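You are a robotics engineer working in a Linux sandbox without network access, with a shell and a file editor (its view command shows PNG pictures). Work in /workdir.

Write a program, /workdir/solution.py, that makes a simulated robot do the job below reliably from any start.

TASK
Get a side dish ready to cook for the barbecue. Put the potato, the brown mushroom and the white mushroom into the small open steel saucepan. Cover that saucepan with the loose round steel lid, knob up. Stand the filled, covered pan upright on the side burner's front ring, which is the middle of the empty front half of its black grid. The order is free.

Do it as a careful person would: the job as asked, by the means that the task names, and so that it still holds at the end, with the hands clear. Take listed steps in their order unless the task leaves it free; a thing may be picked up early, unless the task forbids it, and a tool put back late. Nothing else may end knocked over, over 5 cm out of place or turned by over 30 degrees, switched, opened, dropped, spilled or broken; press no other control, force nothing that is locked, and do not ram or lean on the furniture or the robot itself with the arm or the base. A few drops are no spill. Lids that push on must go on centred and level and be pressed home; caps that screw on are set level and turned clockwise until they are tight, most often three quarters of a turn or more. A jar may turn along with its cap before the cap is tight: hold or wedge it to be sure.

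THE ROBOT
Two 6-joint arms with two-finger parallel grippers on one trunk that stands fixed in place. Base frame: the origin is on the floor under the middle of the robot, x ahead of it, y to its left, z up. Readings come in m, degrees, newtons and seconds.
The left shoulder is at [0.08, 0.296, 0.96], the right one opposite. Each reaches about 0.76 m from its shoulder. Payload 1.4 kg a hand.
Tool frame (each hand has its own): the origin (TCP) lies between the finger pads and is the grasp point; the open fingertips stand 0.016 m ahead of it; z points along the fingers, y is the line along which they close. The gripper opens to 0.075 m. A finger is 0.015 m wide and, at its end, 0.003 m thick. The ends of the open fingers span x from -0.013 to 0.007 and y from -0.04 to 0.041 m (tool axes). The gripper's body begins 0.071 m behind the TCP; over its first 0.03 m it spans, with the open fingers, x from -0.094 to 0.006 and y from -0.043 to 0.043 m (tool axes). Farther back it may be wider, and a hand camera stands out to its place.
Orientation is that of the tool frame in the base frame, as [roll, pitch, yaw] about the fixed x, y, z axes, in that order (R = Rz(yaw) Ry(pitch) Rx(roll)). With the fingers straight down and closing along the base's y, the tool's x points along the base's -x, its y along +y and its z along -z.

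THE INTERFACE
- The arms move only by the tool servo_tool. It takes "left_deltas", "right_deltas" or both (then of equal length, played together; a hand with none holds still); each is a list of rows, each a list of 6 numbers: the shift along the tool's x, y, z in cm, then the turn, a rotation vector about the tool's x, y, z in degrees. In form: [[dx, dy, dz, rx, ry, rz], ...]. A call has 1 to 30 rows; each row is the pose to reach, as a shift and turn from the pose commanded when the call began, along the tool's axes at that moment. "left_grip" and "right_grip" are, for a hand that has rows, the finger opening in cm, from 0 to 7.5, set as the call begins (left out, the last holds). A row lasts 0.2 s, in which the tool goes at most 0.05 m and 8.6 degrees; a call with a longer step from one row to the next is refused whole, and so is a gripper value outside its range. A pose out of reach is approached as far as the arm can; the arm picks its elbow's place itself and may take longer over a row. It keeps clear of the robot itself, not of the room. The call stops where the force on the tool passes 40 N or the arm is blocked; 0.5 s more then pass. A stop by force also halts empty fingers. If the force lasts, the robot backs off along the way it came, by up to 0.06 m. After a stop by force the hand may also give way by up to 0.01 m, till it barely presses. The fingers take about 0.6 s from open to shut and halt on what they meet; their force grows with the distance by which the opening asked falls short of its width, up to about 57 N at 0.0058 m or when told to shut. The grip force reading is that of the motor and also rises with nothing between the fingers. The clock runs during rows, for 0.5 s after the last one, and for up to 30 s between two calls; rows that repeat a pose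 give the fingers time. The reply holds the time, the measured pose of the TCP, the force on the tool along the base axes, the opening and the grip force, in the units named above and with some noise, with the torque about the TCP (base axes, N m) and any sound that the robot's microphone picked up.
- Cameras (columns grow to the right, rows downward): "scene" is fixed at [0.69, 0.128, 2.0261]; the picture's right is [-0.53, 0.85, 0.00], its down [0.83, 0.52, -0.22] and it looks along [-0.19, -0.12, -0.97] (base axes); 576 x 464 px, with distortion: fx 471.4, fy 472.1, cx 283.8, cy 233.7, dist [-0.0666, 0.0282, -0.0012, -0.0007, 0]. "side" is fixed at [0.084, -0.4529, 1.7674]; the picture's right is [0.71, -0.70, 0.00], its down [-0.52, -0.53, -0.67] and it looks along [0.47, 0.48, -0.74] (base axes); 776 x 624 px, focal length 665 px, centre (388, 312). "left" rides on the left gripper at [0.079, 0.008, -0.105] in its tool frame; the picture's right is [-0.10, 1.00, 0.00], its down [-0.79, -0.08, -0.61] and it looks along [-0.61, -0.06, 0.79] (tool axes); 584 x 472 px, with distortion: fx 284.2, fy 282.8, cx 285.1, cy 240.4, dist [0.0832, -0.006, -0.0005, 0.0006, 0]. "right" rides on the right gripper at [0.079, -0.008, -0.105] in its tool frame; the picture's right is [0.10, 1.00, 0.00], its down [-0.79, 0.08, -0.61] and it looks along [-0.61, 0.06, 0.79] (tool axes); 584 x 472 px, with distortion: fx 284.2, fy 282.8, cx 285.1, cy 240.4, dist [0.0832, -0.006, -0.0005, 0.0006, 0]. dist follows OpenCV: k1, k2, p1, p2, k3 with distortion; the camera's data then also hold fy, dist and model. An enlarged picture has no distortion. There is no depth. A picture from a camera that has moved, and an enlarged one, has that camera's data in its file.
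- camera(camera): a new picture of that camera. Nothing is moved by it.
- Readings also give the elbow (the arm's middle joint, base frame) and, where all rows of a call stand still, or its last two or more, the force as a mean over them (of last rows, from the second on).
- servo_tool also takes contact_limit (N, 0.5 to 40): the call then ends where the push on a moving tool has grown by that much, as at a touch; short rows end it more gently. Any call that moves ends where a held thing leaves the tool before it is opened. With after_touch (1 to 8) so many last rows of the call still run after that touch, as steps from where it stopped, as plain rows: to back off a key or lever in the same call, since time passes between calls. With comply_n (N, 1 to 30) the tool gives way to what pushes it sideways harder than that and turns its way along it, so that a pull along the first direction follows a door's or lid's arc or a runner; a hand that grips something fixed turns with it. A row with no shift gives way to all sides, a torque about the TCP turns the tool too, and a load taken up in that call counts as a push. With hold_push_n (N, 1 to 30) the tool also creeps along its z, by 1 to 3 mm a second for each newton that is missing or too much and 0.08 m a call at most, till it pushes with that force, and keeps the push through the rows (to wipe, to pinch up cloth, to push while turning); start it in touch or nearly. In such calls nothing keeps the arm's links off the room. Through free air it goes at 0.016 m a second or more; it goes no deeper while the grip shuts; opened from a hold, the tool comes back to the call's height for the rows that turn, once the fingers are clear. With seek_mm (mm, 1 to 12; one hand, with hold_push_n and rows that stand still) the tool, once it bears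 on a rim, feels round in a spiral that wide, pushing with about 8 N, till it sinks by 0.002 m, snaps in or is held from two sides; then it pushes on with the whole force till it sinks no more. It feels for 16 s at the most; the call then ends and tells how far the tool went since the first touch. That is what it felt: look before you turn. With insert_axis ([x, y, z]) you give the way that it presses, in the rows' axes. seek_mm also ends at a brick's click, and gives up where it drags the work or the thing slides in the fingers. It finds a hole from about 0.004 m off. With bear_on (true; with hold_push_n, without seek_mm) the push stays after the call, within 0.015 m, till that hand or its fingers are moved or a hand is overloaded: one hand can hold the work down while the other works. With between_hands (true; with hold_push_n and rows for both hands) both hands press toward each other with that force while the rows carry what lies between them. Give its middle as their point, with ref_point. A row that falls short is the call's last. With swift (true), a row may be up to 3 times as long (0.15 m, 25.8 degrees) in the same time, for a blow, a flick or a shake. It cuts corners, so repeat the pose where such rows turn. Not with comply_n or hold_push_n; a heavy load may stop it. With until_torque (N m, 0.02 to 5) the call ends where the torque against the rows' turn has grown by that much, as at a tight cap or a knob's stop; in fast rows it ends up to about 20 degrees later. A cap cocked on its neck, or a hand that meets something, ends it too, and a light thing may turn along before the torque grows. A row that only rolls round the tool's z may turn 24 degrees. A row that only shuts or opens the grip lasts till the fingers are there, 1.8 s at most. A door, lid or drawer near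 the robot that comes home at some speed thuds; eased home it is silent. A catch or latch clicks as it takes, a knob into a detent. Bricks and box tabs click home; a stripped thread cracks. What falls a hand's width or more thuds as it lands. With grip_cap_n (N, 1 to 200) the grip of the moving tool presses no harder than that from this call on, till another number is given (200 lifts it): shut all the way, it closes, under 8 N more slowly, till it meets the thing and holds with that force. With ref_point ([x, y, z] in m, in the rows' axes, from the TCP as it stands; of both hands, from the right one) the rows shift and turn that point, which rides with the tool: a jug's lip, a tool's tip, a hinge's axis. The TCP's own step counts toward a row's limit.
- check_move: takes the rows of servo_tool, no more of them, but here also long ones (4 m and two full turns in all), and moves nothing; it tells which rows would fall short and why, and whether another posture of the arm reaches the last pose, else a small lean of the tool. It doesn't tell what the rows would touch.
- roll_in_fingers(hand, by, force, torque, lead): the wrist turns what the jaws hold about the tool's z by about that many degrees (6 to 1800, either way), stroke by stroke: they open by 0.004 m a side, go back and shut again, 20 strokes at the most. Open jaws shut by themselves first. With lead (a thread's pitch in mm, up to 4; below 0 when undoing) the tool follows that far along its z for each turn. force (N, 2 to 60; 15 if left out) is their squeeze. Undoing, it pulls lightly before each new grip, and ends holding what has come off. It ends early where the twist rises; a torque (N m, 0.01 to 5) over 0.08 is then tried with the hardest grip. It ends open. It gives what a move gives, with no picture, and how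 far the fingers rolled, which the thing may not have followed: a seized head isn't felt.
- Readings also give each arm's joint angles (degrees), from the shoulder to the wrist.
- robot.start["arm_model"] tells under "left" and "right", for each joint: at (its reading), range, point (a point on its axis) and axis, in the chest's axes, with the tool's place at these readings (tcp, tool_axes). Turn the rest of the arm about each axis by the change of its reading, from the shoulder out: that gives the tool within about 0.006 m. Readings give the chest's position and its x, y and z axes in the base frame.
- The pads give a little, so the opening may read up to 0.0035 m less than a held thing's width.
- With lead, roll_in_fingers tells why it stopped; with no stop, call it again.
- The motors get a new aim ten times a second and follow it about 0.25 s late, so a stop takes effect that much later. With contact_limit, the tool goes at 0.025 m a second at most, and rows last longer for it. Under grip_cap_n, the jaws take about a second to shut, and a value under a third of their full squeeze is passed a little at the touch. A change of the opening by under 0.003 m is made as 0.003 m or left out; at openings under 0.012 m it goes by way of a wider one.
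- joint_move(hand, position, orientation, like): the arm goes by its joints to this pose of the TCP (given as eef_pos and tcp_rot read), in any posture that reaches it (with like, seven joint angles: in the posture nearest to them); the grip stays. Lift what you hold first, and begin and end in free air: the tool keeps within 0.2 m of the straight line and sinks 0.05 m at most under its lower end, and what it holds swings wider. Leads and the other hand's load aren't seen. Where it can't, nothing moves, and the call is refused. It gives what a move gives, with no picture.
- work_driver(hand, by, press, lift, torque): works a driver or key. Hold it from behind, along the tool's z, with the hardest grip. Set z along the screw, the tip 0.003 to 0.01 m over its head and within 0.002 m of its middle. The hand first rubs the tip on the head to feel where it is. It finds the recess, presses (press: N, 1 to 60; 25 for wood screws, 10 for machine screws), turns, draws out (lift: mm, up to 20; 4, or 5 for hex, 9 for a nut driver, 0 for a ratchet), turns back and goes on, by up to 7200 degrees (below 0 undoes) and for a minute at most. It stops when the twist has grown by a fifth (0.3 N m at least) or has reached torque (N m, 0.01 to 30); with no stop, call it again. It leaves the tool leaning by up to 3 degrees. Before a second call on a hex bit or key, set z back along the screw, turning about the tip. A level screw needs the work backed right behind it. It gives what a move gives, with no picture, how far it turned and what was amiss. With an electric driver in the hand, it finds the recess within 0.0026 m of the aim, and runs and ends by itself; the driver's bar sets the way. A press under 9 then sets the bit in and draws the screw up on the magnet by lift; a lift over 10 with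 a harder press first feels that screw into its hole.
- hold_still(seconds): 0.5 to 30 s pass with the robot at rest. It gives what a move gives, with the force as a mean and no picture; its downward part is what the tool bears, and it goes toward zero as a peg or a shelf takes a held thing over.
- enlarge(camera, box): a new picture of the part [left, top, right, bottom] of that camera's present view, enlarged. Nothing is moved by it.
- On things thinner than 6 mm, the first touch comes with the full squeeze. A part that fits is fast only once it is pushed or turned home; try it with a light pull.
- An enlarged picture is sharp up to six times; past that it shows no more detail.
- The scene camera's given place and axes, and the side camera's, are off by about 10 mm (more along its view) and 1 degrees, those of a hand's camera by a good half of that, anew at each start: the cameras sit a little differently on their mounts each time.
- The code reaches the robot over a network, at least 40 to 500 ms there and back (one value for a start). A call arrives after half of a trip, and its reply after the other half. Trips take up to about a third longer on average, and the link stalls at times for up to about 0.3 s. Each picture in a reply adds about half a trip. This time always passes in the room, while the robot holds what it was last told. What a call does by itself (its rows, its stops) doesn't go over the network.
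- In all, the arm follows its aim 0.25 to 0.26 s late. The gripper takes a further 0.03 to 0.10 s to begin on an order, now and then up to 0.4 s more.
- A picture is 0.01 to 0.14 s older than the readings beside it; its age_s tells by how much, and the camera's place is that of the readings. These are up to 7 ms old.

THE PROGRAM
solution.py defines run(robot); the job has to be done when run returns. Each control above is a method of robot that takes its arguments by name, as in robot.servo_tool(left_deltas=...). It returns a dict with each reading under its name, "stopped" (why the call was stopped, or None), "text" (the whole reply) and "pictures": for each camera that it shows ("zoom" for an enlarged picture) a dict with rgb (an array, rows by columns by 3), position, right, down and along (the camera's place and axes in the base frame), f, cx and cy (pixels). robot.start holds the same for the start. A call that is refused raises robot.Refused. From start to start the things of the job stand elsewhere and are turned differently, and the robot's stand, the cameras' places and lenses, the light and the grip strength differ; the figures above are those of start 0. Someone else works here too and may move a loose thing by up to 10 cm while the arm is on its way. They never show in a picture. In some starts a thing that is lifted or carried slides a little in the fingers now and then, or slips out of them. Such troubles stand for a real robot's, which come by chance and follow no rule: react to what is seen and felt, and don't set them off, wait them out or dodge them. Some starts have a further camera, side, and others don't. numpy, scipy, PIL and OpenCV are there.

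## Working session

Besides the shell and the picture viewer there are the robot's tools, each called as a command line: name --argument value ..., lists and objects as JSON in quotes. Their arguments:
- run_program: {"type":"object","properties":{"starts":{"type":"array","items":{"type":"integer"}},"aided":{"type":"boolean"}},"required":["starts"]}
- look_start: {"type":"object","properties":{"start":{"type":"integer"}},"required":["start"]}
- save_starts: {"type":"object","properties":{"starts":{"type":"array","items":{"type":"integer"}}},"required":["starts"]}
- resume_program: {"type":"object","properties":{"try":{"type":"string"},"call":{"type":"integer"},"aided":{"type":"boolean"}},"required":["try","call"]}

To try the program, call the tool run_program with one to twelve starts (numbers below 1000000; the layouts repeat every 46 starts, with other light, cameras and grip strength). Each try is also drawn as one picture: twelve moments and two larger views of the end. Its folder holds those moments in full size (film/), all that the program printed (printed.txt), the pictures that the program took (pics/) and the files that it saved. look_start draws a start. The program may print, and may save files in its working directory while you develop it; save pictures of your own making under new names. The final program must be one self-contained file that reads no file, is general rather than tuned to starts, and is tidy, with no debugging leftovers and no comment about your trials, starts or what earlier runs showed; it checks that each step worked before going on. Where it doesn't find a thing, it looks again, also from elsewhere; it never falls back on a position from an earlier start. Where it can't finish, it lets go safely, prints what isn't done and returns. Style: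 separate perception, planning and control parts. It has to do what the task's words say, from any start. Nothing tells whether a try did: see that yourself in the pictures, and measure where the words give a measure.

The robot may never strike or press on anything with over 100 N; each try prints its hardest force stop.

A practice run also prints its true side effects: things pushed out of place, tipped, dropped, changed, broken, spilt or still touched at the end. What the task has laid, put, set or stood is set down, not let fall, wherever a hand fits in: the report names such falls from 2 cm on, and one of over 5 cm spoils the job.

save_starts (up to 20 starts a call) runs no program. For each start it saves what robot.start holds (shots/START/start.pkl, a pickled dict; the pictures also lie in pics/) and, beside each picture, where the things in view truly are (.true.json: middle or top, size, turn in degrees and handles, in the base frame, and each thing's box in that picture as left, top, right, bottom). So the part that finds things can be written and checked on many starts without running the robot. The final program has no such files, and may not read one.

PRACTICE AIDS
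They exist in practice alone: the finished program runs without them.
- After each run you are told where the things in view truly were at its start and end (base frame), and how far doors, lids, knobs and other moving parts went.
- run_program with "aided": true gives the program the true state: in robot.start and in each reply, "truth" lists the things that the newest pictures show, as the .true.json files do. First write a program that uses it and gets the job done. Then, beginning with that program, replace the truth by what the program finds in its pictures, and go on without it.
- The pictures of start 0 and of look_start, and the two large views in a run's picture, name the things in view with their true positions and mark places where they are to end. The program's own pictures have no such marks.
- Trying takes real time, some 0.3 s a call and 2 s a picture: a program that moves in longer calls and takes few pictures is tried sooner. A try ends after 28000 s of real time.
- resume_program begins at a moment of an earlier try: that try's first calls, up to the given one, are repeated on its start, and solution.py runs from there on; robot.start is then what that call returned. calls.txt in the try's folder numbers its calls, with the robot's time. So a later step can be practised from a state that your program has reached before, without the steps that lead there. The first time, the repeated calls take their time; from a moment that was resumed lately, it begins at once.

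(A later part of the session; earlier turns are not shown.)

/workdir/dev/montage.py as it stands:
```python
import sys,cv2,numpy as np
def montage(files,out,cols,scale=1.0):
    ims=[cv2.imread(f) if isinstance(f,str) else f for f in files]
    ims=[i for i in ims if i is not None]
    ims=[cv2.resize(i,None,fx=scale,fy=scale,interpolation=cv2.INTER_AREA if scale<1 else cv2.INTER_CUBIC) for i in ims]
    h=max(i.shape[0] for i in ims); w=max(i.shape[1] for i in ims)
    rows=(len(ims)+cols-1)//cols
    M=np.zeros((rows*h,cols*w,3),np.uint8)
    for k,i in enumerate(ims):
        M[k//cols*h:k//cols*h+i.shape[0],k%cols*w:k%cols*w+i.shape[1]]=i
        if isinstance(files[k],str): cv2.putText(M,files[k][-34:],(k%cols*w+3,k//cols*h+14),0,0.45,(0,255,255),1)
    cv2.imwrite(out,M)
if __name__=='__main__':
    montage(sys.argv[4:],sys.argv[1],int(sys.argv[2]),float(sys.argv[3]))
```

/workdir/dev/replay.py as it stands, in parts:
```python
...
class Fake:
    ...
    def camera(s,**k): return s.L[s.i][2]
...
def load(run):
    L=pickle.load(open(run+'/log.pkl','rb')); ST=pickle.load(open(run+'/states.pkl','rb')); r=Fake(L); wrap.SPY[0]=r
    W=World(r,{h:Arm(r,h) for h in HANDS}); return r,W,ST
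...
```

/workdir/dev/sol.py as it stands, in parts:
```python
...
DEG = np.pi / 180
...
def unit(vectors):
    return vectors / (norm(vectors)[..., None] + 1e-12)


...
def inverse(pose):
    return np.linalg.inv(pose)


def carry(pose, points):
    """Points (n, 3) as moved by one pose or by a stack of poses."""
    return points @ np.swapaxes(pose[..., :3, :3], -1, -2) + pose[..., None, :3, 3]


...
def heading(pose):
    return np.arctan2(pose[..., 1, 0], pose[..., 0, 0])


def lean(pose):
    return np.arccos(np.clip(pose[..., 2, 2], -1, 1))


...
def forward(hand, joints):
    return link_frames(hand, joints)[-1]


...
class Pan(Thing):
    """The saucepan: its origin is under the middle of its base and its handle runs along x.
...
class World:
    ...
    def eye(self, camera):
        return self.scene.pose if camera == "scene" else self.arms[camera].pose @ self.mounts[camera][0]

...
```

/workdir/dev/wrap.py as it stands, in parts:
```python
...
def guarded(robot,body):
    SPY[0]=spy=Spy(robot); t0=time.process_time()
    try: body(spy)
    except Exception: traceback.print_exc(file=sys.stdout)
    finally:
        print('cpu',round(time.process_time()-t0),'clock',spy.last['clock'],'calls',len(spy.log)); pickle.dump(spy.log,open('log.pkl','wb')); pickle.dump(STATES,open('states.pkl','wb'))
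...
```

```bash
cd /workdir && cat src/b_shapes.py
```

```text
# ----------------------------------------------------------------------------------------------
# Shapes: the outline that a camera sees, and the distance that a hand must keep
# ----------------------------------------------------------------------------------------------

COUNTER = 0.92
ANY_EDGE, BROWN_INSIDE, DARK_INSIDE, BRIGHT_INSIDE, SHADOW_OUTSIDE = range(5)


def edge(points, tangents, outward, eye, cue):
    """Outline rows: a point, its outward normal across the line of sight, and the kind of edge."""
    normals = unit(np.cross(tangents, points - eye))
    normals *= np.where(np.sum(normals * outward, axis=-1) < 0, -1, 1)[:, None]
    return np.column_stack([points, normals, np.full(len(points), cue)])


def spokes(count, start=0.0, end=2 * np.pi):
    angles = start + (np.arange(count) + 0.5) / count * (end - start)
    return np.column_stack([np.cos(angles), np.sin(angles), np.zeros(count)])


def ring_points(radius, height, count):
    return radius * spokes(count) + height * UP


def line_points(corners, spacing):
    """Evenly spaced points along a broken line."""
    corners = np.asarray(corners, float)
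    along = np.concatenate([[0], np.cumsum(norm(np.diff(corners, axis=0)))])
    stops = np.linspace(0, along[-1], int(np.ceil(along[-1] / spacing)) + 1)
    return np.column_stack([np.interp(stops, along, corners[:, k]) for k in range(3)])


def ring_edge(radius, height, eye, count, cue=ANY_EDGE, facing=0.0, half_arc=np.pi):
    """A level circle about the z axis, or an arc of it that is centred `facing` from the eye's side."""
    middle = np.arctan2(eye[1], eye[0]) + facing
    rays = spokes(count, middle - half_arc, middle + half_arc)
    return edge(radius * rays + height * UP, np.cross(UP, rays), rays, eye, cue)


def line_edge(start, end, outward, eye, count, cue=ANY_EDGE):
    start, end = np.asarray(start, float), np.asarray(end, float)
    points = start + (np.arange(count)[:, None] + 0.5) / count * (end - start)
    return edge(points, end - start, outward, eye, cue)


def tube_edge(start, end, half_width, half_height, eye, count):
    """Both flanks of a tube with an oval section."""
    rows = line_edge(start, end, UP, eye, count)
    scale = np.array([half_height, half_width, half_height])
    flank = np.zeros_like(rows)
    flank[:, :3] = scale * unit(scale * rows[:, 3:6])
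    return np.vstack([rows + flank, rows * [1, 1, 1, -1, -1, -1, 1] - flank])


def convex_edge(surface, eye, count, cue):
    """The silhouette of a convex body that is given by dense surface points."""
    sight = unit(surface.mean(axis=0) - eye)
    across = unit(np.cross(sight, [0.3, 0.5, 0.1] + UP))
    rays = spokes(count)[:, :2] @ np.array([across, np.cross(sight, across)])
    flat = (surface - eye) / ((surface - eye) @ sight)[:, None]
    return edge(surface[np.argmax(flat @ rays.T, axis=0)], np.cross(sight, rays), rays, eye, cue)


def sphere_points(count):
    height = 1 - (2 * np.arange(count) + 1) / count
    angle = np.arange(count) * np.pi * (3 - np.sqrt(5))
    radius = np.sqrt(1 - height ** 2)
    return np.column_stack([radius * np.cos(angle), radius * np.sin(angle), height])


def box_distance(*excess):
    """Distance to a box or a cylinder, from how far a point lies beyond each pair of its faces."""
    outside = np.sqrt(sum(np.maximum(e, 0) ** 2 for e in excess))
    return outside + np.minimum(functools.reduce(np.maximum, excess), 0)


def segment_distance(points, start, end):
    along = np.clip((points - start) @ (end - start) / np.sum((end - start) ** 2), 0, 1)
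    return norm(points - start - along[..., None] * (end - start))


class Thing:
    """A rigid thing. Subclasses give, in its own frame, local_outline, local_distance and a hull."""
    rest_height = outline_height = 0.0
    stays_level, soft_width = False, None
    weight_point = np.zeros(3)
    headings = (0.0,)
    unrest, creep, roughness = spread(4, 1, 1, 3), spread(1, 1, 1.5, 1.5), 1.0 * MM

    def __init__(self, name, pose=None):
        self.name, self.pose = name, pose

    def at(self, pose):
        other = copy.copy(self)
        other.pose = pose
        return other

    def resting(self, x, y, yaw=0.0, floor=COUNTER):
        return self.at(shift(x, y, floor + self.rest_height) @ turn("z", yaw))

    @property
    def position(self):
        return self.pose[:3, 3]

    @property
    def spot(self):
        """The point at which to look."""
        return self.position

    @property
    def extent(self):
        return norm(self.hull).max()

    def to_local(self, points):
        return (points - self.position) @ self.pose[:3, :3]

    def distance(self, points):
        return self.local_distance(self.to_local(points))

    def tumbled(self):
        """The shape to expect once the thing may have rolled."""
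        return self

    def shows_in(self, picture):
        """Whether a picture has the thing's colour at its place."""
        return True

    def overlaps(self, other):
        return norm((self.position - other.position)[:2]) < 0.8 * (self.footprint + other.footprint)


class Vegetable(Thing):
    """A rounded body about its middle; a squareness over 2 makes it boxier than an ellipsoid."""
    unrest, creep = spread(8, 4, 10, 12), Thing.creep * [1, 0.25, 1, 1, 1, 1]

    def __init__(self, name, brown):
        super().__init__(name)
        self.brown = brown
        self.surface = self.surface_points(2500)
        self.hull = np.vstack([self.surface_points(70), ring_points(0.008, -self.rest_height, 4)])
        self.width, self.footprint = 2 * self.radii[1], self.radii[1]

    def shows_in(self, picture):
        brightness, brownness = picture.tint(carry(self.pose, self.hull / 2))
        return brownness > 0.25 if self.brown else abs(brownness) < 0.25 and brightness > -0.15

    def overlaps(self, other):
        inside = isinstance(other, Pan) and norm((self.position - other.position)[:2]) < Pan.BORE - 0.018
        return super().overlaps(other) and not inside

    def grip_points(self, along):
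        return (2 * along[:, None] - 1) * [self.radii[0] - self.radii[1], 0, 0]

    def grip_cost(self, tools):
        """Fingers that close on a slant make a round body roll in them."""
        return (tools[:, 2, 1] / 0.45) ** 2 + (tools[:, 0, 3] / 0.025) ** 2

    def gauge(self, scaled):
        length, girth = np.abs(scaled[..., 0]), norm(scaled[..., 1:])
        return (length ** self.squareness + girth ** self.squareness) ** (1 / self.squareness) + 1e-9

    def surface_points(self, count):
        rays = sphere_points(count)
        return rays / self.gauge(rays)[:, None] * self.radii

    def local_outline(self, eye):
        return convex_edge(self.surface, eye, 48, BROWN_INSIDE if self.brown else ANY_EDGE)

    def local_distance(self, points):
        scaled = points / self.radii
        gauge, girth = self.gauge(scaled), norm(scaled[..., 1:]) + 1e-9
        lengthwise = (np.abs(scaled[..., 0]) / gauge) ** (self.squareness - 1) / self.radii[0]
        crosswise = (girth / gauge) ** (self.squareness - 1) * norm(scaled[..., 1:] / self.radii[1:]) / girth
        return (gauge - 1) / (np.hypot(lengthwise, crosswise) + 1e-9)


class Potato(Vegetable):
    radii, squareness, rest_height = np.array([45, 31.5, 26.5]) * MM, 2.6, 26.5 * MM
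    weight, squeeze = 1.6, 20.0
    headings = np.arange(0, 180, 15) * DEG


class Mushroom(Vegetable):
    """The cap; the short stem under it only raises it."""
    radii, squareness, rest_height = np.array([24.7, 24.7, 18]) * MM, 2.0, 26 * MM
    weight, soft_width = 0.3, 2 * radii[1]

    def tumbled(self):
        return TumbledMushroom(self.name, self.brown).at(self.pose)


class TumbledMushroom(Mushroom):
    """A mushroom that lies in any way is roughly a ball."""
    radii, rest_height, roughness = np.full(3, 22.5 * MM), 22.5 * MM, 2.2 * MM


class Lid(Thing):
    """The lid: its origin is under its middle, level with the low lip on which it stands."""
    RIM, LIP, DOME, KNOB, KNOB_HEIGHT, KNOB_THICKNESS = np.array([74, 3.5, 17, 14.2, 34.5, 9]) * MM
    hull = np.vstack([ring_points(RIM, 0, 36), ring_points(RIM / 2, 0, 8), [[0, 0, 0], [0, 0, 0.039]]])
    knob_surface = np.vstack([ring_points(r * MM, h * MM, 40) for r, h in ((14.2, 31), (14.2, 37), (12, 39), (7, 25))])
    dome_surface = np.vstack([ring_points(r * MM, (17 - 10.5 * (r / 74) ** 2) * MM, 120) for r in range(74, 0, -9)])
    width, footprint, stays_level, squeeze, weight = 2 * KNOB, RIM, True, 200.0, 1.8

    def grip_points(self, along):
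        return np.tile(self.KNOB_HEIGHT * UP, (len(along), 1))

    def grip_cost(self, tools):
        return (tools[:, 2, 1] / 0.25) ** 2

    def overlaps(self, other):
        return super().overlaps(other) and self.position[2] < other.position[2] + Pan.HEIGHT / 2

    def local_outline(self, eye):
        knob = convex_edge(self.knob_surface, eye, 20, ANY_EDGE)
        knob = knob[knob[:, 2] > 0.028]
        near = ring_edge(self.RIM, self.LIP, eye, 28, SHADOW_OUTSIDE, half_arc=1.3)
        far = convex_edge(self.dome_surface, eye, 64, ANY_EDGE)
        far = far[(far[:, :2] @ unit(eye[:2]) < 0.02) | (far[:, 2] > 2.2 * self.LIP)]
        return np.vstack([near, far, knob])

    def local_distance(self, points):
        radius, height = norm(points[..., :2]), points[..., 2]
        top = self.DOME - (self.DOME - 2 * self.LIP) * np.minimum(radius / self.RIM, 1) ** 2
        knob = box_distance(radius - self.KNOB, np.abs(height - self.KNOB_HEIGHT) - self.KNOB_THICKNESS / 2)
        return np.minimum(box_distance(radius - self.RIM, np.maximum(height - top, -height)), knob)


class Pan(Thing):
    """The saucepan: its origin is under the middle of its base and its handle runs along x.

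    Once the lid is on it, the two count as one thing; the weight is that of the filled and covered pan.
    """
    RIM, WALL, BORE, HEIGHT, FLOOR = np.array([72, 69, 67, 86, 3]) * MM
    HANDLE = np.array([[69, 0, 68], [146, 0, 108], [258, 0, 128]]) * MM
    HANDLE_WIDTH, HANDLE_THICKNESS = 17 * MM, 8 * MM
    hull = np.vstack([ring_points(WALL, 0, 20), ring_points(RIM, HEIGHT, 20), line_points(HANDLE, 0.02)])
    width, stays_level, squeeze = HANDLE_WIDTH, True, 200.0
    weight, weight_point = 9.6, np.array([10, 0, 50]) * MM
    headings, outline_height, footprint = np.arange(0, 360, 4.5) * DEG, HEIGHT, RIM
    lid = None

    def grip_points(self, along):
        return resampled(self.HANDLE, 0.5 + 0.4 * along)

    def grip_cost(self, tools):
        """The fingers should close on the handle's flat faces, near the pan."""
        lengthwise = unit(self.HANDLE[1] - self.HANDLE[0])
        askew = np.sum(np.square(tools[:, :3, 1] @ np.array([lengthwise, [0, 1, 0]]).T / [0.1, 0.25]), axis=1)
        return askew + ((tools[:, 0, 3] - 0.105) / 0.03) ** 2

    def top_outline(self, eye):
        if self.lid is None and eye[2] < self.HEIGHT + 0.05 * norm(eye[:2]):
            return ring_edge(self.WALL, self.HEIGHT, eye, 24, half_arc=1.1)
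        if self.lid is None:
            return np.vstack([ring_edge(self.BORE, self.HEIGHT - MM, eye, 20, half_arc=1.0),
                              ring_edge(self.RIM, self.HEIGHT - MM, eye, 44, facing=np.pi, half_arc=np.pi - 1.0)])
        rows = self.lid.local_outline(self.lid.to_local(eye))
        return np.column_stack([carry(self.lid.pose, rows[:, :3]), rows[:, 3:6] @ self.lid.pose[:3, :3].T, rows[:, 6]])

    def local_outline(self, eye):
        root, bend, end = self.HANDLE
        section = 0.45 * self.HANDLE_WIDTH, 0.5 * self.HANDLE_THICKNESS
        rows = [self.top_outline(eye), tube_edge(0.8 * root + 0.2 * bend, bend, *section, eye, 8),
                tube_edge(bend, end, *section, eye, 10), line_edge(end - [0, 0.007, 0], end + [0, 0.007, 0], end, eye, 4)]
        if norm(eye[:2]) > 0.6 * abs(eye[2]) + self.RIM:
            flank = np.arccos(self.WALL / norm(eye[:2]))
            rows.append(ring_edge(self.WALL - 3 * MM, 1.5 * MM, eye, 16, SHADOW_OUTSIDE, half_arc=0.7 * flank))
            for ray in spokes(2, -2 * flank, 2 * flank) @ turn("z", np.arctan2(eye[1], eye[0]))[:3, :3].T:
                rows.append(line_edge(self.WALL * ray + 0.012 * UP, self.WALL * ray + 0.075 * UP, ray, eye, 8))
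        return np.vstack(rows)

    def overlaps(self, other):
        return other.overlaps(self)

    def holds(self, thing):
        return norm(self.to_local(thing.position)[:2]) < self.BORE

    def is_closed_by(self, lid):
        offset = lid.position - self.position - self.HEIGHT * UP
        return norm(offset[:2]) < 6.5 * MM and abs(offset[2]) < 15 * MM

    def local_distance(self, points):
        parts = [self.body_distance(norm(points[..., :2]), points[..., 2])]
        parts += [segment_distance(points, *self.HANDLE[k:k + 2]) - self.HANDLE_WIDTH / 2 for k in (0, 1)]
        return np.minimum.reduce(parts + ([self.lid.distance(points)] if self.lid else []))

    def body_distance(self, radius, height):
        return box_distance(radius - self.RIM, height - self.HEIGHT)


class HollowPan(Pan):
    """The pan for a hand that goes into it; its wall counts as so thick that no part of the hand passes through."""

    def body_distance(self, radius, height):
        wall = box_distance(np.maximum(self.BORE - radius, radius - self.RIM - 0.014), height - self.HEIGHT)
        return np.minimum(wall, box_distance(radius - self.WALL, height - self.FLOOR))


class Burner(Thing):
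    """The side burner in its counter: the origin is the middle of the grid's top and x runs to its back."""
    rest_height = 28 * MM
    CROSS_BARS = np.linspace(-0.28, 0.28, 13)
    LONG_BARS = np.array([-0.15, -0.075, 0.075, 0.15])
    BAR = 8 * MM
    FRONT_RING = np.array([-0.172, -0.008, 0.0])
    COUNTER_EDGE = -0.31
    extent = np.inf
    headings = np.arange(-60, 90, 2.5) * DEG

    @property
    def ring(self):
        return carry(self.pose, self.FRONT_RING[None])[0]

    spot = ring

    def from_edges(self, points):
        """How far points lie inside the free counter."""
        x, y, _ = np.moveaxis(self.to_local(points), -1, 0)
        return np.minimum(x - self.COUNTER_EDGE, -0.195 - y)

    def floor_under(self, point):
        x, y, _ = self.to_local(point)
        return COUNTER + self.rest_height * (abs(x) < 0.286 and abs(y) < 0.156)

    def is_work_area(self, point):
        """Whether a point is over the free counter or the front half of the grid."""
        x, y, _ = self.to_local(point)
        return x > self.COUNTER_EDGE - 0.015 and (y < -0.2 or x < 0 and y < 0.3)

    def long_bar_edges(self, start, end, eye, count):
        return np.vstack([line_edge([start, y + side * self.BAR / 2, 0], [end, y + side * self.BAR / 2, 0],
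                                    [0, side, 0], eye, count, BRIGHT_INSIDE)
                          for y in self.LONG_BARS for side in (-1, 1)])

    def local_outline(self, eye):
        """Both flanks of the bars of the grid's front half."""
        rows = [line_edge([x + side * self.BAR / 2, -0.15, 0], [x + side * self.BAR / 2, 0.15, 0], [side, 0, 0],
                          eye, 8, BRIGHT_INSIDE) for x in self.CROSS_BARS[:7] for side in (-1, 1)]
        return np.vstack(rows + [self.long_bar_edges(self.CROSS_BARS[0], 0, eye, 6)])

    def local_distance(self, points):
        """To the grid, its steel frame, the counter, the control panel, the rear half and the grill."""
        x, y, z = np.moveaxis(points, -1, 0)
        return np.minimum.reduce([box_distance(-0.286 - x, np.abs(y) - 0.156, z),
                                  box_distance(-0.32 - x, np.abs(y) - 0.195, z + 0.02),
                                  box_distance(self.COUNTER_EDGE - x, z + self.rest_height),
                                  box_distance(-0.42 - x, np.abs(y) - 0.2, z + 0.085),
                                  box_distance(0.04 - x, -0.1 - y, z - 0.17),
                                  np.maximum(0.53 * (x + 0.35) - 0.85 * (y - 0.32), -0.5 - x)])


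def clearance(points, obstacles, radii=0.0):
    """The smallest gap between each set of balls and the obstacles."""
    gaps = np.full(points.shape[:-1], 0.06)
    for thing in obstacles:
        near = norm(points - thing.position) < thing.extent + 0.06
        gaps[near] = np.minimum(gaps[near], thing.distance(points[near]))
    return (gaps - radii).min(axis=-1)


def make_things():
    things = [Burner("side burner"), Pan("saucepan"), Lid("lid"), Potato("potato", brown=True),
              Mushroom("brown mushroom", brown=True), Mushroom("white mushroom", brown=False)]
    return {thing.name: thing for thing in things}


class Gripper:
    """The hand in its tool frame. A finger's y is counted outward from its inner face."""
    WIDE = 0.075
    FRONT_RIDGE = np.array([[6.5, 3, 16], [6.5, 7.9, -11], [6.5, 23.5, -48], [6.5, 23.5, -62]]) * MM
    BACK_RIDGE = np.array([[-2.5, 0, 16], [-18, 0.4, 0], [-37, 1.8, -20], [-55, 3.7, -35], [-73, 0, -45],
                           [-92, 0, -50], [-92, 0, -66]]) * MM
    CAMERA = np.array([86, 0, -114]) * MM

    @classmethod
    @functools.lru_cache()
    def finger_points(cls, opening):
        """Points along the edges of both fingers."""
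        thickness = np.interp(-cls.BACK_RIDGE[:, 2], -cls.FRONT_RIDGE[:, 2], cls.FRONT_RIDGE[:, 1])
        outer_back = cls.BACK_RIDGE * [1, 0, 1] + thickness[:, None] * [0, 1, 0]
        pad = np.array([[6.5, 0, 16], [6.5, 0, 2], [6.5, 0, -12], [6.5, 0, -30], [-3, 0, 16], [-3, 0, 4],
                        [-3, 0, -8], [-11, 0, 7], [-17, 0, -2], [-15, 0, -16], [-28, 0, -12]]) * MM
        finger = np.vstack([line_points(cls.FRONT_RIDGE, 9 * MM), line_points(outer_back[:6], 16 * MM), pad])
        finger[:, 1] += opening / 2
        return np.vstack([finger, finger * [1, -1, 1]])

    @classmethod
    @functools.lru_cache()
    def body_balls(cls):
        """Centres and radii of balls that outline the gripper's body, its camera and the wrist."""
        frame = np.array([[0, -39, -64], [0, 39, -64], [-86, 39, -64], [-86, -39, -64], [0, -39, -64]]) * MM
        parts = [(line_points(frame, 18 * MM), 9 * MM), (line_points(frame[:2] - 0.02 * UP, 20 * MM), 9 * MM),
                 (line_points([[0, 0, -0.116], cls.CAMERA], 15 * MM), 12 * MM), (cls.CAMERA[None], 22 * MM),
                 (line_points([[-0.044, 0, -0.11], [-0.044, 0, -0.19]], 30 * MM), 33 * MM)]
        return np.vstack([p for p, _ in parts]), np.concatenate([np.full(len(p), r) for p, r in parts])

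    @classmethod
    def finger_outline(cls, opening, eye):
        rows = []
        for side in (-1, 1):
            front, back = ((ridge + [0, opening / 2, 0]) * [1, side, 1] for ridge in (cls.FRONT_RIDGE, cls.BACK_RIDGE))
            rows += [line_edge(front[k], front[k + 1], [0, side, 0], eye, 10, DARK_INSIDE) for k in (0, 1)]
            rows += [line_edge(back[k], back[k + 1], [0, -side, 0], eye, 5, DARK_INSIDE) for k in (0, 1, 2)]
            rows.append(line_edge(front[0], front[0] - [0, side * 2 * MM, 0], UP, eye, 3, DARK_INSIDE))
        return np.vstack(rows)

    @classmethod
    def convex_parts(cls, opening):
        finger = np.vstack([cls.FRONT_RIDGE, cls.BACK_RIDGE, cls.FRONT_RIDGE * [1, 0, 1],
                            [[-0.092, 0.0235, -0.05], [-0.092, 0.0235, -0.066]]]) + [0, opening / 2, 0]
        body = np.array([[x, y, z] for x in (6, -92) for y in (-45, 45) for z in (-56, -85)]) * MM
        return [finger, finger * [1, -1, 1], body]


def arm_balls(hand, joints):
    """Centres (..., n, 3) and radii of balls that outline the forearm and the wrist."""
    frames = link_frames(hand, joints)
    parts = [carry(frames[2], np.linspace(0, 1, 6)[:, None] * UP * FOREARM[2] + [FOREARM[0], 0, 0]),
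             carry(frames[4], np.array([[-0.055, 0, 0], [0, 0, 0]]))]
    centres = np.concatenate(parts, axis=-2)
    return centres, np.full(centres.shape[-2], 0.045)
```

```bash
cd /workdir && awk '$1>=200 && $1<=236' runs/049_start1/dbg.txt | grep -v -E "replan|way |fingers" | cut -c1-260; ls runs/049_start1 | grep -E "look_2[0-3]"
```

```text
200   look l S41/71(0,0,-2) 
201   look s G66/7(0,0,0) S82/113(0,0,0) 
203   settle -2,-1,-5,0,1,-1 -> 0,-1,-1,0,0,0
204   look l S63/68(5,3,-1) 
205   look s G66/7(0,0,0) S86/113(0,0,0) 
207   settle 4,-1,6,0,-1,1 -> 0,0,1,0,0,0
208   look l S68/58(-1,-1,0) 
210   settle 1,0,-3,0,0,0 -> -1,1,1,0,0,0
211   look l S62/57(-1,-2,0) 
213   settle -2,-2,1,0,0,0 -> -1,-1,1,0,0,0
215   look l S63/37(-1,0,0) 
217   look s G75/102(0,0,0) S21/93(0,0,0) ABSENT ['S']
217   look s G66/142(0,0,0) 
220   settle 3,4,-7,-1,1,1 -> 0,0,-2,0,0,0
221   look s G74/102(0,0,0) S19/94(0,0,0) ABSENT ['S']
221   look s G66/143(0,0,0) 
225   settle 3,-2,-7,0,2,0 -> 0,0,-4,0,1,0
226   look s G75/95(0,0,0) S20/98(0,0,0) ABSENT ['S']
226   look s G65/138(0,0,0) 
230   settle 1,-1,-12,0,2,0 -> 1,1,-4,0,2,0
231   look s G73/97(0,0,0) S17/96(0,0,0) ABSENT ['S']
231   look s G63/138(0,0,0) 
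233 LETGO S fall 0
look_200.jpg
look_201.jpg
look_204.jpg
look_205.jpg
look_208.jpg
look_211.jpg
look_215.jpg
look_217.jpg
look_217a.jpg
look_221.jpg
look_221a.jpg
look_226.jpg
look_226a.jpg
look_231.jpg
look_231a.jpg
look_239.jpg
look_239a.jpg
look_239b.jpg
```

```bash
cd /workdir && python3 dev/montage.py /tmp/m1.png 3 0.8 runs/049_start1/look_205.jpg runs/049_start1/look_211.jpg runs/049_start1/look_215.jpg runs/049_start1/look_217.jpg runs/049_start1/look_226.jpg runs/049_start1/look_239.jpg && sed -n 205,240p runs/049_start1/calls.txt | cut -c1-200; cat dev/wrap.py
```

```text
205 475.2 s enlarge
206 478.4 s servo_tool
207 479.8 s servo_tool
208 480.1 s camera
209 482.8 s servo_tool
210 484.3 s servo_tool
211 484.6 s camera
212 486.5 s servo_tool
213 488.0 s servo_tool
214 489.2 s servo_tool
215 489.6 s camera
216 498.6 s servo_tool
217 499.0 s enlarge
218 501.9 s servo_tool
219 503.3 s servo_tool
220 504.8 s servo_tool
221 505.1 s enlarge
222 508.1 s servo_tool
223 509.5 s servo_tool
224 511.3 s servo_tool
225 512.7 s servo_tool
226 513.1 s enlarge
227 516.2 s servo_tool
228 517.7 s servo_tool
229 519.2 s servo_tool
230 520.7 s servo_tool
231 521.1 s enlarge
232 525.8 s servo_tool
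233 527.7 s servo_tool
234 529.6 s servo_tool
235 532.3 s servo_tool
236 538.4 s servo_tool
237 542.8 s servo_tool
238 543.9 s joint_move
239 544.3 s camera
240 545.3 s enlarge
"""Logging wrapper for development runs: details go to dbg.txt, fit overlays to look_NNN.jpg."""
import sys,pickle,traceback,time; sys.path.insert(0,'/workdir/dev')
import sol
from util import *
DBG=[None]
def dbg(*a):
    if DBG[0] is None: DBG[0]=open('dbg.txt','w')
    print(len(SPY[0].log)-1,*a,file=DBG[0],flush=True)
def say(*a): dbg(*a); print(len(SPY[0].log)-1,*a)
class Spy:
    def __init__(s,robot): s.r=robot; s.start=robot.start; s.Refused=robot.Refused; s.log=[('start',{},robot.start)]; s.truth={}; s.last=dict(robot.start); s.keep(robot.start)
    def keep(s,o):
        if o.get('truth'): s.truth=o['truth']
    def __getattr__(s,name):
        def call(**k):
            o=getattr(s.r,name)(**k); s.log.append((name,k,o)); s.last.update(o); s.keep(o)
            if o.get('stopped'): say('STOP',o['stopped'][:110])
            if name=='servo_tool' and 'out of reach' in o['text']: say('REACH',o['text'][o['text'].find('out of reach')-20:][:150])
            for key in o:
                if 'sound' in key or 'heard' in key: say('SOUND',key,o[key])
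            return o
        return call
OVER=[True]; SPY=[None]; LAST=[None]; STATES={}
_search=sol.OutlineFit.search
def search(self,*a,**k):
    r=_search(self,*a,**k); LAST[0]=(self,r,overlay(self,r) if OVER[0] else None); return r
sol.OutlineFit.search=search
def overlay(f,r):
    im=(255*(f.picture.rgb[...,::-1]/255.)**.8).astype(np.uint8).copy(); im[f.picture.hidden>0]=(im[f.picture.hidden>0]*.7+[50,0,0]).astype(np.uint8)
    im=dots(f.picture,f.linearise(f.mean)[0],col=(0,0,255),im=im)
    return dots(f.picture,f.linearise(r.parameters)[0],im=im)
def patch(cls,name):
    def deco(f):
        old=getattr(cls,name); setattr(cls,name,lambda *a,**k:f(old,*a,**k))
    return deco
SH={'side burner':'G','saucepan':'S','lid':'L','potato':'P','brown mushroom':'B','white mushroom':'W'}
ints=lambda v:','.join('%d'%x for x in np.round(v))
COUNT={}
@patch(sol.World,'match')
def _(old,self,picture,camera,names,*a,**k):
    ref=lambda:self.arms[camera].pose if camera!='scene' else self.eye(camera)
    before={n:inverse(ref())@self[n].pose for n in names}; R=ref()[:3,:3]
    out=old(self,picture,camera,names,*a,**k); f,r,im=LAST[0]; n=len(SPY[0].log)-1; COUNT[n]=COUNT.get(n,-1)+1
    cv2.imwrite('look_%03d%s.jpg'%(n,' abcdefghijklmnop'[COUNT[n]].strip()),im if camera=='scene' else im[::-1,::-1])
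    dbg('  look',camera[0],' '.join('%s%d/%d(%s)'%(SH[m],s*100,c,ints(R@((inverse(ref())@self[m].pose)[:3,3]-before[m][:3,3])/MM)) for m,s,c in zip(names,r.support,r.seen) if c>5),'ABSENT %s'%[SH[n] for n in out if not out[n]] if not all(out.values()) else '')
    return out
@patch(sol.World,'take')
def _(old,self,*a,**k):
    p=old(self,*a,**k); STATES[len(SPY[0].log)-1]=freeze(self); return p
def freeze(W):
    return dict(things={n:t.pose for n,t in W.things.items()},tumbled=[n for n,t in W.things.items() if isinstance(t,TumbledMushroom)],riders=dict(W.riders),cov=W.belief.covariance.copy(),scene=W.scene.pose,mounts=dict(W.mounts),last=dict(W.last_joints),
                arms={h:{k:v for k,v in vars(a).items() if k!='robot'} for h,a in W.arms.items()})
BASE=make_things(); BALLS={n:t.tumbled() for n,t in BASE.items()}
def thaw(W,S):
    for n,p in S['things'].items():
        if n in S.get('tumbled',[]): W.things[n]=BALLS[n].at(p)
        else: W.things[n]=BASE[n].at(p)
    W.riders=dict(S['riders']); W.things['saucepan'].lid=W.things['lid'].at(W.riders['lid']) if 'lid' in W.riders else None
    W.belief.covariance=S['cov'].copy(); W.scene.pose=S['scene']; W.mounts=dict(S['mounts']); W.last_joints=dict(S['last'])
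    for h,a in W.arms.items(): vars(a).update(S['arms'][h])
def truth_line(W):
    T=SPY[0].truth; out=[]
    if not T: return ''
    pan=[t for t in T if t['name']=='small saucepan']
    if not pan: return ''
    y=pan[0]['yaw']*DEG; c=np.array(pan[0]['centre'])-.093*np.array([np.cos(y),np.sin(y),0]); c[2]=pan[0]['foot_top_z'][0]
    for t in T:
        if t['name'] in('potato','mushroom','small saucepan lid'): out.append('%s %s top%d t%d'%({'potato':'P','mushroom':'M'}.get(t['name'],'L'),ints((t['centre']-c)/MM),round((t['foot_top_z'][1]-c[2])/MM),t['tilt']))
        if t['name']=='front ring': out.append('ring %s'%ints((t['top']-c)/MM))
    return 'pan %s y%d | '%(ints(c/MM),pan[0]['yaw'])+' | '.join(out)
@patch(sol.Job,'survey')
def _(old,self):
    old(self); W=self.world; pan=W['saucepan']
    dbg('SURVEY est  pan %s y%d | '%(ints(pan.position/MM),heading(pan.pose)/DEG)+' | '.join('%s %s'%(SH[n],ints((W[n].position-pan.position)/MM)) for n in W.things if n not in('saucepan','side burner') and n not in W.unknown()),'| ring',ints((W['side burner'].ring-pan.position)/MM))
    dbg('SURVEY true',truth_line(W))
@patch(sol.Worker,'recover')
def _(old,self):
    dbg('RECOVER'); old(self)
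@patch(sol,'fit_place')
def _(old,pic,thing,*a,**k):
    out=old(pic,thing,*a,**k); dbg('   cand',SH[thing.name],'%.2f'%out[0],ints(out[1].position/MM),'y%d'%(heading(out[1].pose)/DEG)); return out
@patch(sol.Job,'best_transfer')
def _(old,self,*a):
    cost,row,t=out=old(self,*a); say('PLAN',t.pick.hand[0],SH[t.pick.name],type(t.place).__name__,'%.0f'%cost); dbg('  row',ints(row[:3]/DEG),ints(row[3:5]/MM),row[5:].round(3)); return out
@patch(sol.Worker,'slide')
def _(old,self,f,row): say('SLIDE',ints(row/DEG),'%.1f'%f.cost(row[None])[0]); old(self,f,row)
@patch(sol.Worker,'let_go')
def _(old,self,level):
    t=self.world[self.arm.load]; dbg('LETGO',SH[t.name],'fall %.0f'%((t.position[2]-level)/MM)); old(self,level)
sol.print=lambda *a:say(*a)
@patch(sol,'replan')
def _(old,f,row):
    out=old(f,row); dbg('  replan %.1f'%out[0]); return out
@patch(sol,'plan_way')
def _(old,*a,**k):
    out=old(*a,**k); dbg('  way %.1f'%out[0]); return out
@patch(sol.Arm,'set_fingers')
def _(old,self,*a,**k):
    old(self,*a,**k); dbg('  fingers',a,'->',self.opening)
@patch(sol.Arm,'settle')
def _(old,self,pose,*a,**k):
    e0=change_between(self.pose,pose); old(self,pose,*a,**k); dbg('  settle',ints(e0/U6),'->',ints(change_between(self.pose,pose)/U6))
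def guarded(robot,body):
    SPY[0]=spy=Spy(robot); t0=time.process_time()
    try: body(spy)
    except Exception: traceback.print_exc(file=sys.stdout)
    finally:
        print('cpu',round(time.process_time()-t0),'clock',spy.last['clock'],'calls',len(spy.log)); pickle.dump(spy.log,open('log.pkl','wb')); pickle.dump(STATES,open('states.pkl','wb'))
def snap(spy,name,cam,point,half=.16):
    pic=Picture.from_reply(spy.start['pictures'][cam]); u=pic.project(np.array([point]))[0]; h=half*pic.focal[0]/norm(point-pic.pose[:3,3])
    box=[int(max(0,u[0]-h)),int(max(0,u[1]-h)),int(min(pic.size[0],u[0]+h)),int(min(pic.size[1],u[1]+h))]
    cv2.imwrite('snap_%03d_%s.jpg'%(len(spy.log),name),spy.enlarge(camera=cam,box=box)['pictures']['zoom']['rgb'][...,::-1])
def resumed(robot,run,call):
    """A job in the state that an earlier run had at its last look up to that call."""
    L=pickle.load(open('/workdir/runs/%s/log.pkl'%run,'rb')); ST=pickle.load(open('/workdir/runs/%s/states.pkl'%run,'rb'))
    robot.start=L[0][2]; job=Job(robot); thaw(job.world,ST[max(k for k in ST if k<=call)])
    for w in job.workers.values(): w.awake=w.at_rest=True
    for a in job.world.arms.values():
        a.note(robot.hold_still(seconds=.5))
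    return job
def true_of(robot,name):
    return np.array([t['centre'] for t in robot.truth if t['name']==name][0])
```

View /tmp/m1.png

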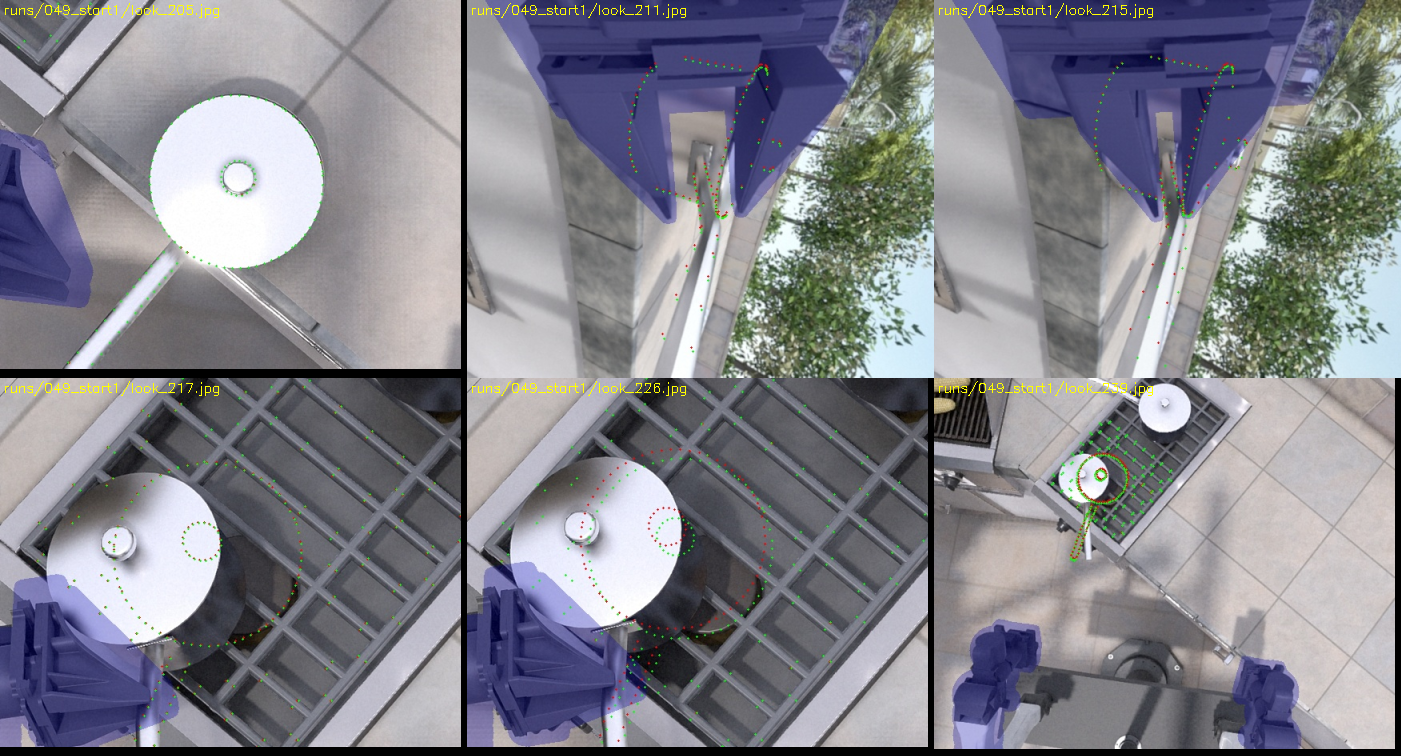

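```bash
cd /workdir && cat > /tmp/a.py <<'E'
import sys,pickle; sys.path.insert(0,'/workdir/dev')
from wrap import *
L=pickle.load(open('/workdir/runs/049_start1/log.pkl','rb')); ST=pickle.load(open('/workdir/runs/049_start1/states.pkl','rb'))
for c in (213,214,216,218):
    n,k,o=L[c]; print(c,n,{a:(len(b) if isinstance(b,list) else b) for a,b in k.items()},o['left_eef_pos'],o['left_tcp_rot'],o['left_gripper_width'],o['left_grip_force'],o['left_ft_force'])
S=ST[215]; cmd=S['arms']['left']['command']; T=forward('left',cmd)
print(np.round(T,3))
for r in L[216][1]['left_deltas']:
    r=np.array(r); D=np.eye(4); D[:3,3]=r[:3]/100; D[:3,:3]=Rotation.from_rotvec(r[3:],degrees=True).as_matrix()
    P=T@D; pan=P@S['arms']['left']['grip']; print(np.round(P[:3,3]*1000), np.round(pan[:3,3]*1000), round(heading(pan)/DEG), round(lean(pan)/DEG))
print(S['things']['side burner'])
for t in L[215][2].get('truth',[]) or L[205][2]['truth']: print(t)
E
python3 /tmp/a.py
```

```text
213 servo_tool {'left_deltas': 3} [0.424, 0.0036, 1.013] [-91.2, -25.3, 176.3] 0.0389 0.0 [2.1, -0.6, -0.1]
214 servo_tool {'grip_cap_n': 200.0, 'left_deltas': 1, 'left_grip': 0.0} [0.4238, 0.0032, 1.0136] [-91.1, -25.2, 176.1] 0.0153 54.8 [-1.0, 1.5, 0.9]
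216 servo_tool {'left_deltas': 29} [0.6263, 0.2165, 1.0841] [-90.3, -23.8, -162.1] 0.0162 54.8 [-5.2, -1.0, -10.1]
218 servo_tool {'left_deltas': 5} [0.6273, 0.2167, 1.0864] [-90.3, -23.6, -162.1] 0.0162 55.1 [-4.5, -1.4, -9.5]
[[-0.9  -0.43 -0.08  0.42]
 [ 0.06  0.05 -1.    0.  ]
 [ 0.43 -0.9  -0.02  1.01]
 [ 0.    0.    0.    1.  ]]
[ 423.    2. 1012.] [533. -69. 922.] 148 3
[ 423.    2. 1015.] [535. -69. 928.] 148 4
[ 422.    2. 1020.] [537. -70. 936.] 148 6
[ 422.    2. 1026.] [540. -71. 948.] 148 9
[ 422.    2. 1034.] [543. -72. 964.] 148 12
[ 421.    2. 1043.] [547. -74. 983.] 147 16
[ 419.    3. 1054.] [ 549.  -75. 1005.] 147 20
[ 417.    4. 1070.] [ 549.  -74. 1026.] 146 23
[ 414.    5. 1090.] [ 546.  -73. 1046.] 146 23
[ 412.    7. 1110.] [ 543.  -72. 1067.] 146 23
[ 412.   10. 1127.] [ 544.  -68. 1084.] 146 23
[ 428.   21. 1132.] [ 562.  -54. 1088.] 147 23
[ 444.   34. 1135.] [ 579.  -39. 1091.] 148 23
[ 460.   46. 1135.] [ 595.  -24. 1090.] 149 22
[ 475.   60. 1133.] [ 612.   -8. 1087.] 150 22
[ 490.   73. 1128.] [ 627.    8. 1083.] 151 22
[ 504.   86. 1123.] [ 642.   23. 1077.] 152 22
[ 518.  100. 1118.] [ 657.   40. 1072.] 153 22
[ 531.  114. 1113.] [ 673.   57. 1067.] 154 22
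[ 545.  129. 1110.] [ 688.   76. 1064.] 155 22
[ 559.  144. 1110.] [ 703.   95. 1064.] 157 23
[ 572.  159. 1112.] [ 718.  116. 1066.] 159 23
[ 584.  174. 1116.] [ 733.  137. 1072.] 162 23
[ 594.  187. 1122.] [ 744.  154. 1078.] 164 23
[ 602.  197. 1127.] [ 752.  169. 1084.] 166 23
[ 607.  205. 1132.] [ 758.  181. 1089.] 167 23
[ 611.  211. 1136.] [ 763.  190. 1094.] 168 23
[ 613.  215. 1138.] [ 765.  195. 1096.] 169 23
[ 614.  217. 1139.] [ 766.  197. 1097.] 169 23
[[ 0.85  0.53  0.    0.93]
 [-0.53  0.85  0.    0.11]
 [ 0.   -0.    1.    0.95]
 [ 0.    0.    0.    1.  ]]
{'name': 'mushroom', 'centre': [0.5, -0.097, 0.944], 'size': [0.05, 0.05, 0.044], 'yaw': -84.0, 'tilt': 45, 'foot_top_z': [0.903, 0.984]}
{'name': 'small saucepan', 'centre': [0.453, -0.021, 0.986], 'size': [0.33, 0.144, 0.132], 'yaw': 148.0, 'tilt': 0, 'foot_top_z': [0.92, 1.052], 'handles': [[0.365, 0.034, 1.034]]}
{'name': 'mushroom', 'centre': [0.495, -0.05, 0.944], 'size': [0.05, 0.05, 0.044], 'yaw': -109.0, 'tilt': 53, 'foot_top_z': [0.903, 0.985]}
{'name': 'potato', 'centre': [0.547, -0.064, 0.95], 'size': [0.091, 0.065, 0.053], 'yaw': 92.0, 'tilt': 0, 'foot_top_z': [0.924, 0.977]}
{'name': 'small saucepan lid', 'centre': [0.527, -0.068, 1.026], 'size': [0.148, 0.148, 0.039], 'yaw': -68.0, 'tilt': 0, 'foot_top_z': [1.006, 1.045], 'handles': [[0.527, -0.068, 1.04]]}
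{'name': 'front ring', 'top': [0.783, 0.187, 0.948], 'size': [0.2, 0.2], 'yaw': -122.0}
{'name': 'rear ring knob', 'centre': [0.606, 0.253, 0.766], 'handles': [[0.594, 0.261, 0.766]], 'moves': 'turns', 'axis': [-0.85, 0.53, 0.0], 'pivot': [0.625, 0.241, 0.766], 'now': 0.0, 'shut_open': [0.0, 180.0]}
{'name': 'side burner igniter button', 'centre': [0.651, 0.299, 0.828], 'moves': 'slides', 'axis': [0.85, -0.53, 0.0], 'now': -0.0, 'shut_open': [0.0, 0.005]}
```

```bash
cd /workdir && cat > solution.py <<'E'
import sys; sys.path.insert(0,'/workdir/dev')
from wrap import *
def body(robot):
    L=pickle.load(open('/workdir/runs/049_start1/log.pkl','rb'))
    Ds=[]
    for r in L[216][1]['left_deltas']:
        r=np.array(r); D=np.eye(4); D[:3,3]=r[:3]/100; D[:3,:3]=Rotation.from_rotvec(r[3:],degrees=True).as_matrix(); Ds.append(D)
    base=np.eye(4)
    for a,b in ((0,7),(7,11),(11,16),(16,20),(20,24),(24,29)):
        rel=inverse(base)@np.array(Ds[a:b]); base=Ds[b-1]
        o=robot.servo_tool(left_deltas=np.column_stack([100*rel[:,:3,3],Rotation.from_matrix(rel[:,:3,:3]).as_rotvec(degrees=True)]).tolist())
        c=robot.camera(camera='scene')
        t=[t for t in c['truth'] if t['name']=='small saucepan'][0]
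        print(b,o['left_eef_pos'],o['left_tcp_rot'],o['left_gripper_width'],t['centre'],t['yaw'],t['tilt'],t['foot_top_z'])
def run(robot): guarded(robot,body)
E
```

```text
(no output)
```

resume_program --try "049_start1" --call 215 --aided true

```text
start 1: the program ran to its end; ended at 504 s after 12 calls; force stops 0; side effects: saucepan is still touched; picture: runs/050_start1/film.png
truly, at the start (base frame, m): mushroom middle [0.578, 0.038, 0.942], turned -90.0 degrees; small saucepan middle [0.453, -0.022, 0.986], turned 148.0 degrees; mushroom middle [0.646, -0.005, 0.942], turned -90.0 degrees; potato middle [0.464, -0.236, 0.946], turned 5.0 degrees; small saucepan lid middle [0.529, -0.397, 0.939], turned -68.0 degrees; front ring top [0.783, 0.187, 0.948], turned -122.0 degrees; side burner igniter button middle [0.651, 0.299, 0.828], slid to -0.0 (shut 0.0, open 0.005); rear ring knob middle [0.606, 0.253, 0.766], turned to 0.0 degrees (shut 0.0, open 180.0)
truly, at the end (base frame, m): mushroom middle [0.761, 0.202, 1.007], turned -63.0 degrees; small saucepan middle [0.66, 0.218, 1.052], turned -163.0 degrees; mushroom middle [0.704, 0.244, 1.002], turned -57.0 degrees; potato middle [0.756, 0.261, 1.003], turned 149.0 degrees; small saucepan lid middle [0.746, 0.251, 1.082], turned -19.0 degrees; front ring top [0.783, 0.187, 0.948], turned -122.0 degrees; side burner igniter button middle [0.651, 0.299, 0.828], slid to -0.0 (shut 0.0, open 0.005); rear ring knob middle [0.606, 0.253, 0.766], turned to 0.0 degrees (shut 0.0, open 180.0); front ring knob middle [0.671, 0.359, 0.761], turned to 0.0 degrees (shut 0.0, open 180.0); pan support middle [0.937, 0.103, 0.911], turned -122.0 degrees
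truly, parts that move: side burner igniter button slides from 0 (shut) to 5 (open) mm: -0 at the start, -0 to -0 on the way, -0 at the end; rear ring knob turns from 0 (shut) to 180 (open) degrees: 0 at the start, 0 to 0 on the way, 0 at the end; front ring knob turns from 0 (shut) to 180 (open) degrees: 0 at the start, 0 to 0 on the way, 0 at the end; side burner drip tray slides from 0 (shut) to 360 (open) mm: 0 at the start, 0 to 0 on the way, 0 at the end
7 [0.4237, 0.0029, 1.0158] [-90.9, -22.9, 176.1] 0.0155 [0.452, -0.021, 0.986] 148.0 0 [0.92, 1.053]
11 [0.4231, 0.005, 1.074] [-91.2, -24.7, 176.4] 0.0162 [0.452, -0.009, 1.039] 175.0 11 [0.943, 1.136]
16 [0.4997, 0.0699, 1.0837] [-91.1, -24.2, -178.8] 0.0162 [0.531, 0.061, 1.05] -179.0 11 [0.954, 1.146]
20 [0.5561, 0.1297, 1.066] [-91.2, -23.3, -173.5] 0.0162 [0.589, 0.123, 1.035] -174.0 11 [0.941, 1.128]
24 [0.6059, 0.1864, 1.0675] [-90.8, -23.4, -166.4] 0.0162 [0.64, 0.186, 1.034] -167.0 11 [0.94, 1.128]
29 [0.6261, 0.2168, 1.0856] [-90.2, -23.4, -162.4] 0.0162 [0.66, 0.218, 1.052] -163.0 12 [0.958, 1.147]
cpu 0 clock 503.5 calls 13
```

```bash
cd /workdir && grep -h -A1 "PLAN . S" runs/04[0-9]_*/dbg.txt | cut -c1-150; cat > /tmp/a.py <<'E'
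import sys,pickle,glob; sys.path.insert(0,'/workdir/dev')
from wrap import *
for d in sorted(glob.glob('/workdir/runs/0[34]*')):
    try: ST=pickle.load(open(d+'/states.pkl','rb'))
    except Exception as e: continue
    prev=None
    for c,S in sorted(ST.items()):
        for h,a in S['arms'].items():
            if a['load']=='saucepan':
                g=a['grip']; P=carry(g,Pan.HANDLE[:2]); t=(0-P[0,0])/(P[1,0]-P[0,0]); q=P[0]+t*(P[1]-P[0])
                print(d[-12:],c,h[0],'handle at',np.round(q*1000),'t %.2f'%t,'dir',np.round(unit(P[1]-P[0]),2),'open %.1f'%(a['opening']*1000))
E
python3 /tmp/a.py | awk '{k=$1; if(k!=p||n<2){print}; if(k!=p){n=0}; n++; p=k}' | head -60
```

```text
197 PLAN l S OnRing 6
197   row -96,88,-118 -5,8 [0.48 0.01 0.02 3.05 0.03 0.  ]
--
357 PLAN l S OnRing 4
357   row -52,88,-118 -4,0 [0.39 0.06 0.01 3.1  0.03 0.  ]
--
221 PLAN l S OnRing 0
221   row -55,81,-116 -4,-3 [ 0.   -0.01  0.06  3.46  0.01  0.  ]
--
268 PLAN l S OnRing 1
268   row -58,76,-114 -4,-3 [ 0.03 -0.07  0.35  3.54  0.03  0.  ]
--
223 PLAN l S OnRing 0
223   row -57,82,-116 -4,-4 [0.   0.02 0.1  3.56 0.   0.  ]
s/049_start1 215 l handle at [0. 0. 5.] t 0.71 dir [ 0.91 -0.02 -0.41] open 15.3
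s/049_start1 217 l handle at [ 0. -0. 14.] t 0.67 dir [ 0.93 -0.03 -0.37] open 16.2
/049_start22 237 l handle at [ 0. -0. -5.] t 0.56 dir [ 0.94 -0.01 -0.34] open 15.1
/049_start22 239 l handle at [ 0. -1.  1.] t 0.54 dir [ 0.95 -0.01 -0.3 ] open 15.1
/049_start23 287 l handle at [ 0. -0. -5.] t 0.56 dir [ 0.94 -0.   -0.34] open 15.2
/049_start23 289 l handle at [ 0. -0. -1.] t 0.58 dir [ 0.95 -0.02 -0.3 ] open 15.2
/049_start35 240 l handle at [ 0. -0. -6.] t 0.54 dir [ 0.94 -0.03 -0.35] open 15.3
/049_start35 242 l handle at [ 0. -0. -5.] t 0.54 dir [ 0.94 -0.02 -0.33] open 15.3
```

```bash
cd /workdir && cat > solution.py <<'E'
import sys; sys.path.insert(0,'/workdir/dev')
from wrap import *
def body(robot):
    L=pickle.load(open('/workdir/runs/049_start1/log.pkl','rb'))
    Ds=[]
    robot.servo_tool(left_deltas=[[0,0,0,0,0,0]],left_grip=3.9)
    o=robot.servo_tool(left_deltas=[[0,0,.4,0,0,0],[0,0,.8,0,0,0],[0,0,1.2,0,0,0]]); print(o['left_eef_pos'])
    robot.servo_tool(left_deltas=[[0,0,0,0,0,0]],left_grip=0)
    for r in L[216][1]['left_deltas']:
        r=np.array(r); D=np.eye(4); D[:3,3]=r[:3]/100; D[:3,:3]=Rotation.from_rotvec(r[3:],degrees=True).as_matrix(); Ds.append(D)
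    base=np.eye(4)
    for a,b in ((0,7),(7,11),(11,29)):
        rel=inverse(base)@np.array(Ds[a:b]); base=Ds[b-1]
        o=robot.servo_tool(left_deltas=np.column_stack([100*rel[:,:3,3],Rotation.from_matrix(rel[:,:3,:3]).as_rotvec(degrees=True)]).tolist())
        c=robot.camera(camera='scene')
        t=[t for t in c['truth'] if t['name']=='small saucepan'][0]
        print(b,o['left_eef_pos'],o['left_tcp_rot'],o['left_gripper_width'],t['centre'],t['yaw'],t['tilt'],t['foot_top_z'])
def run(robot): guarded(robot,body)
E
```

```text
(no output)
```

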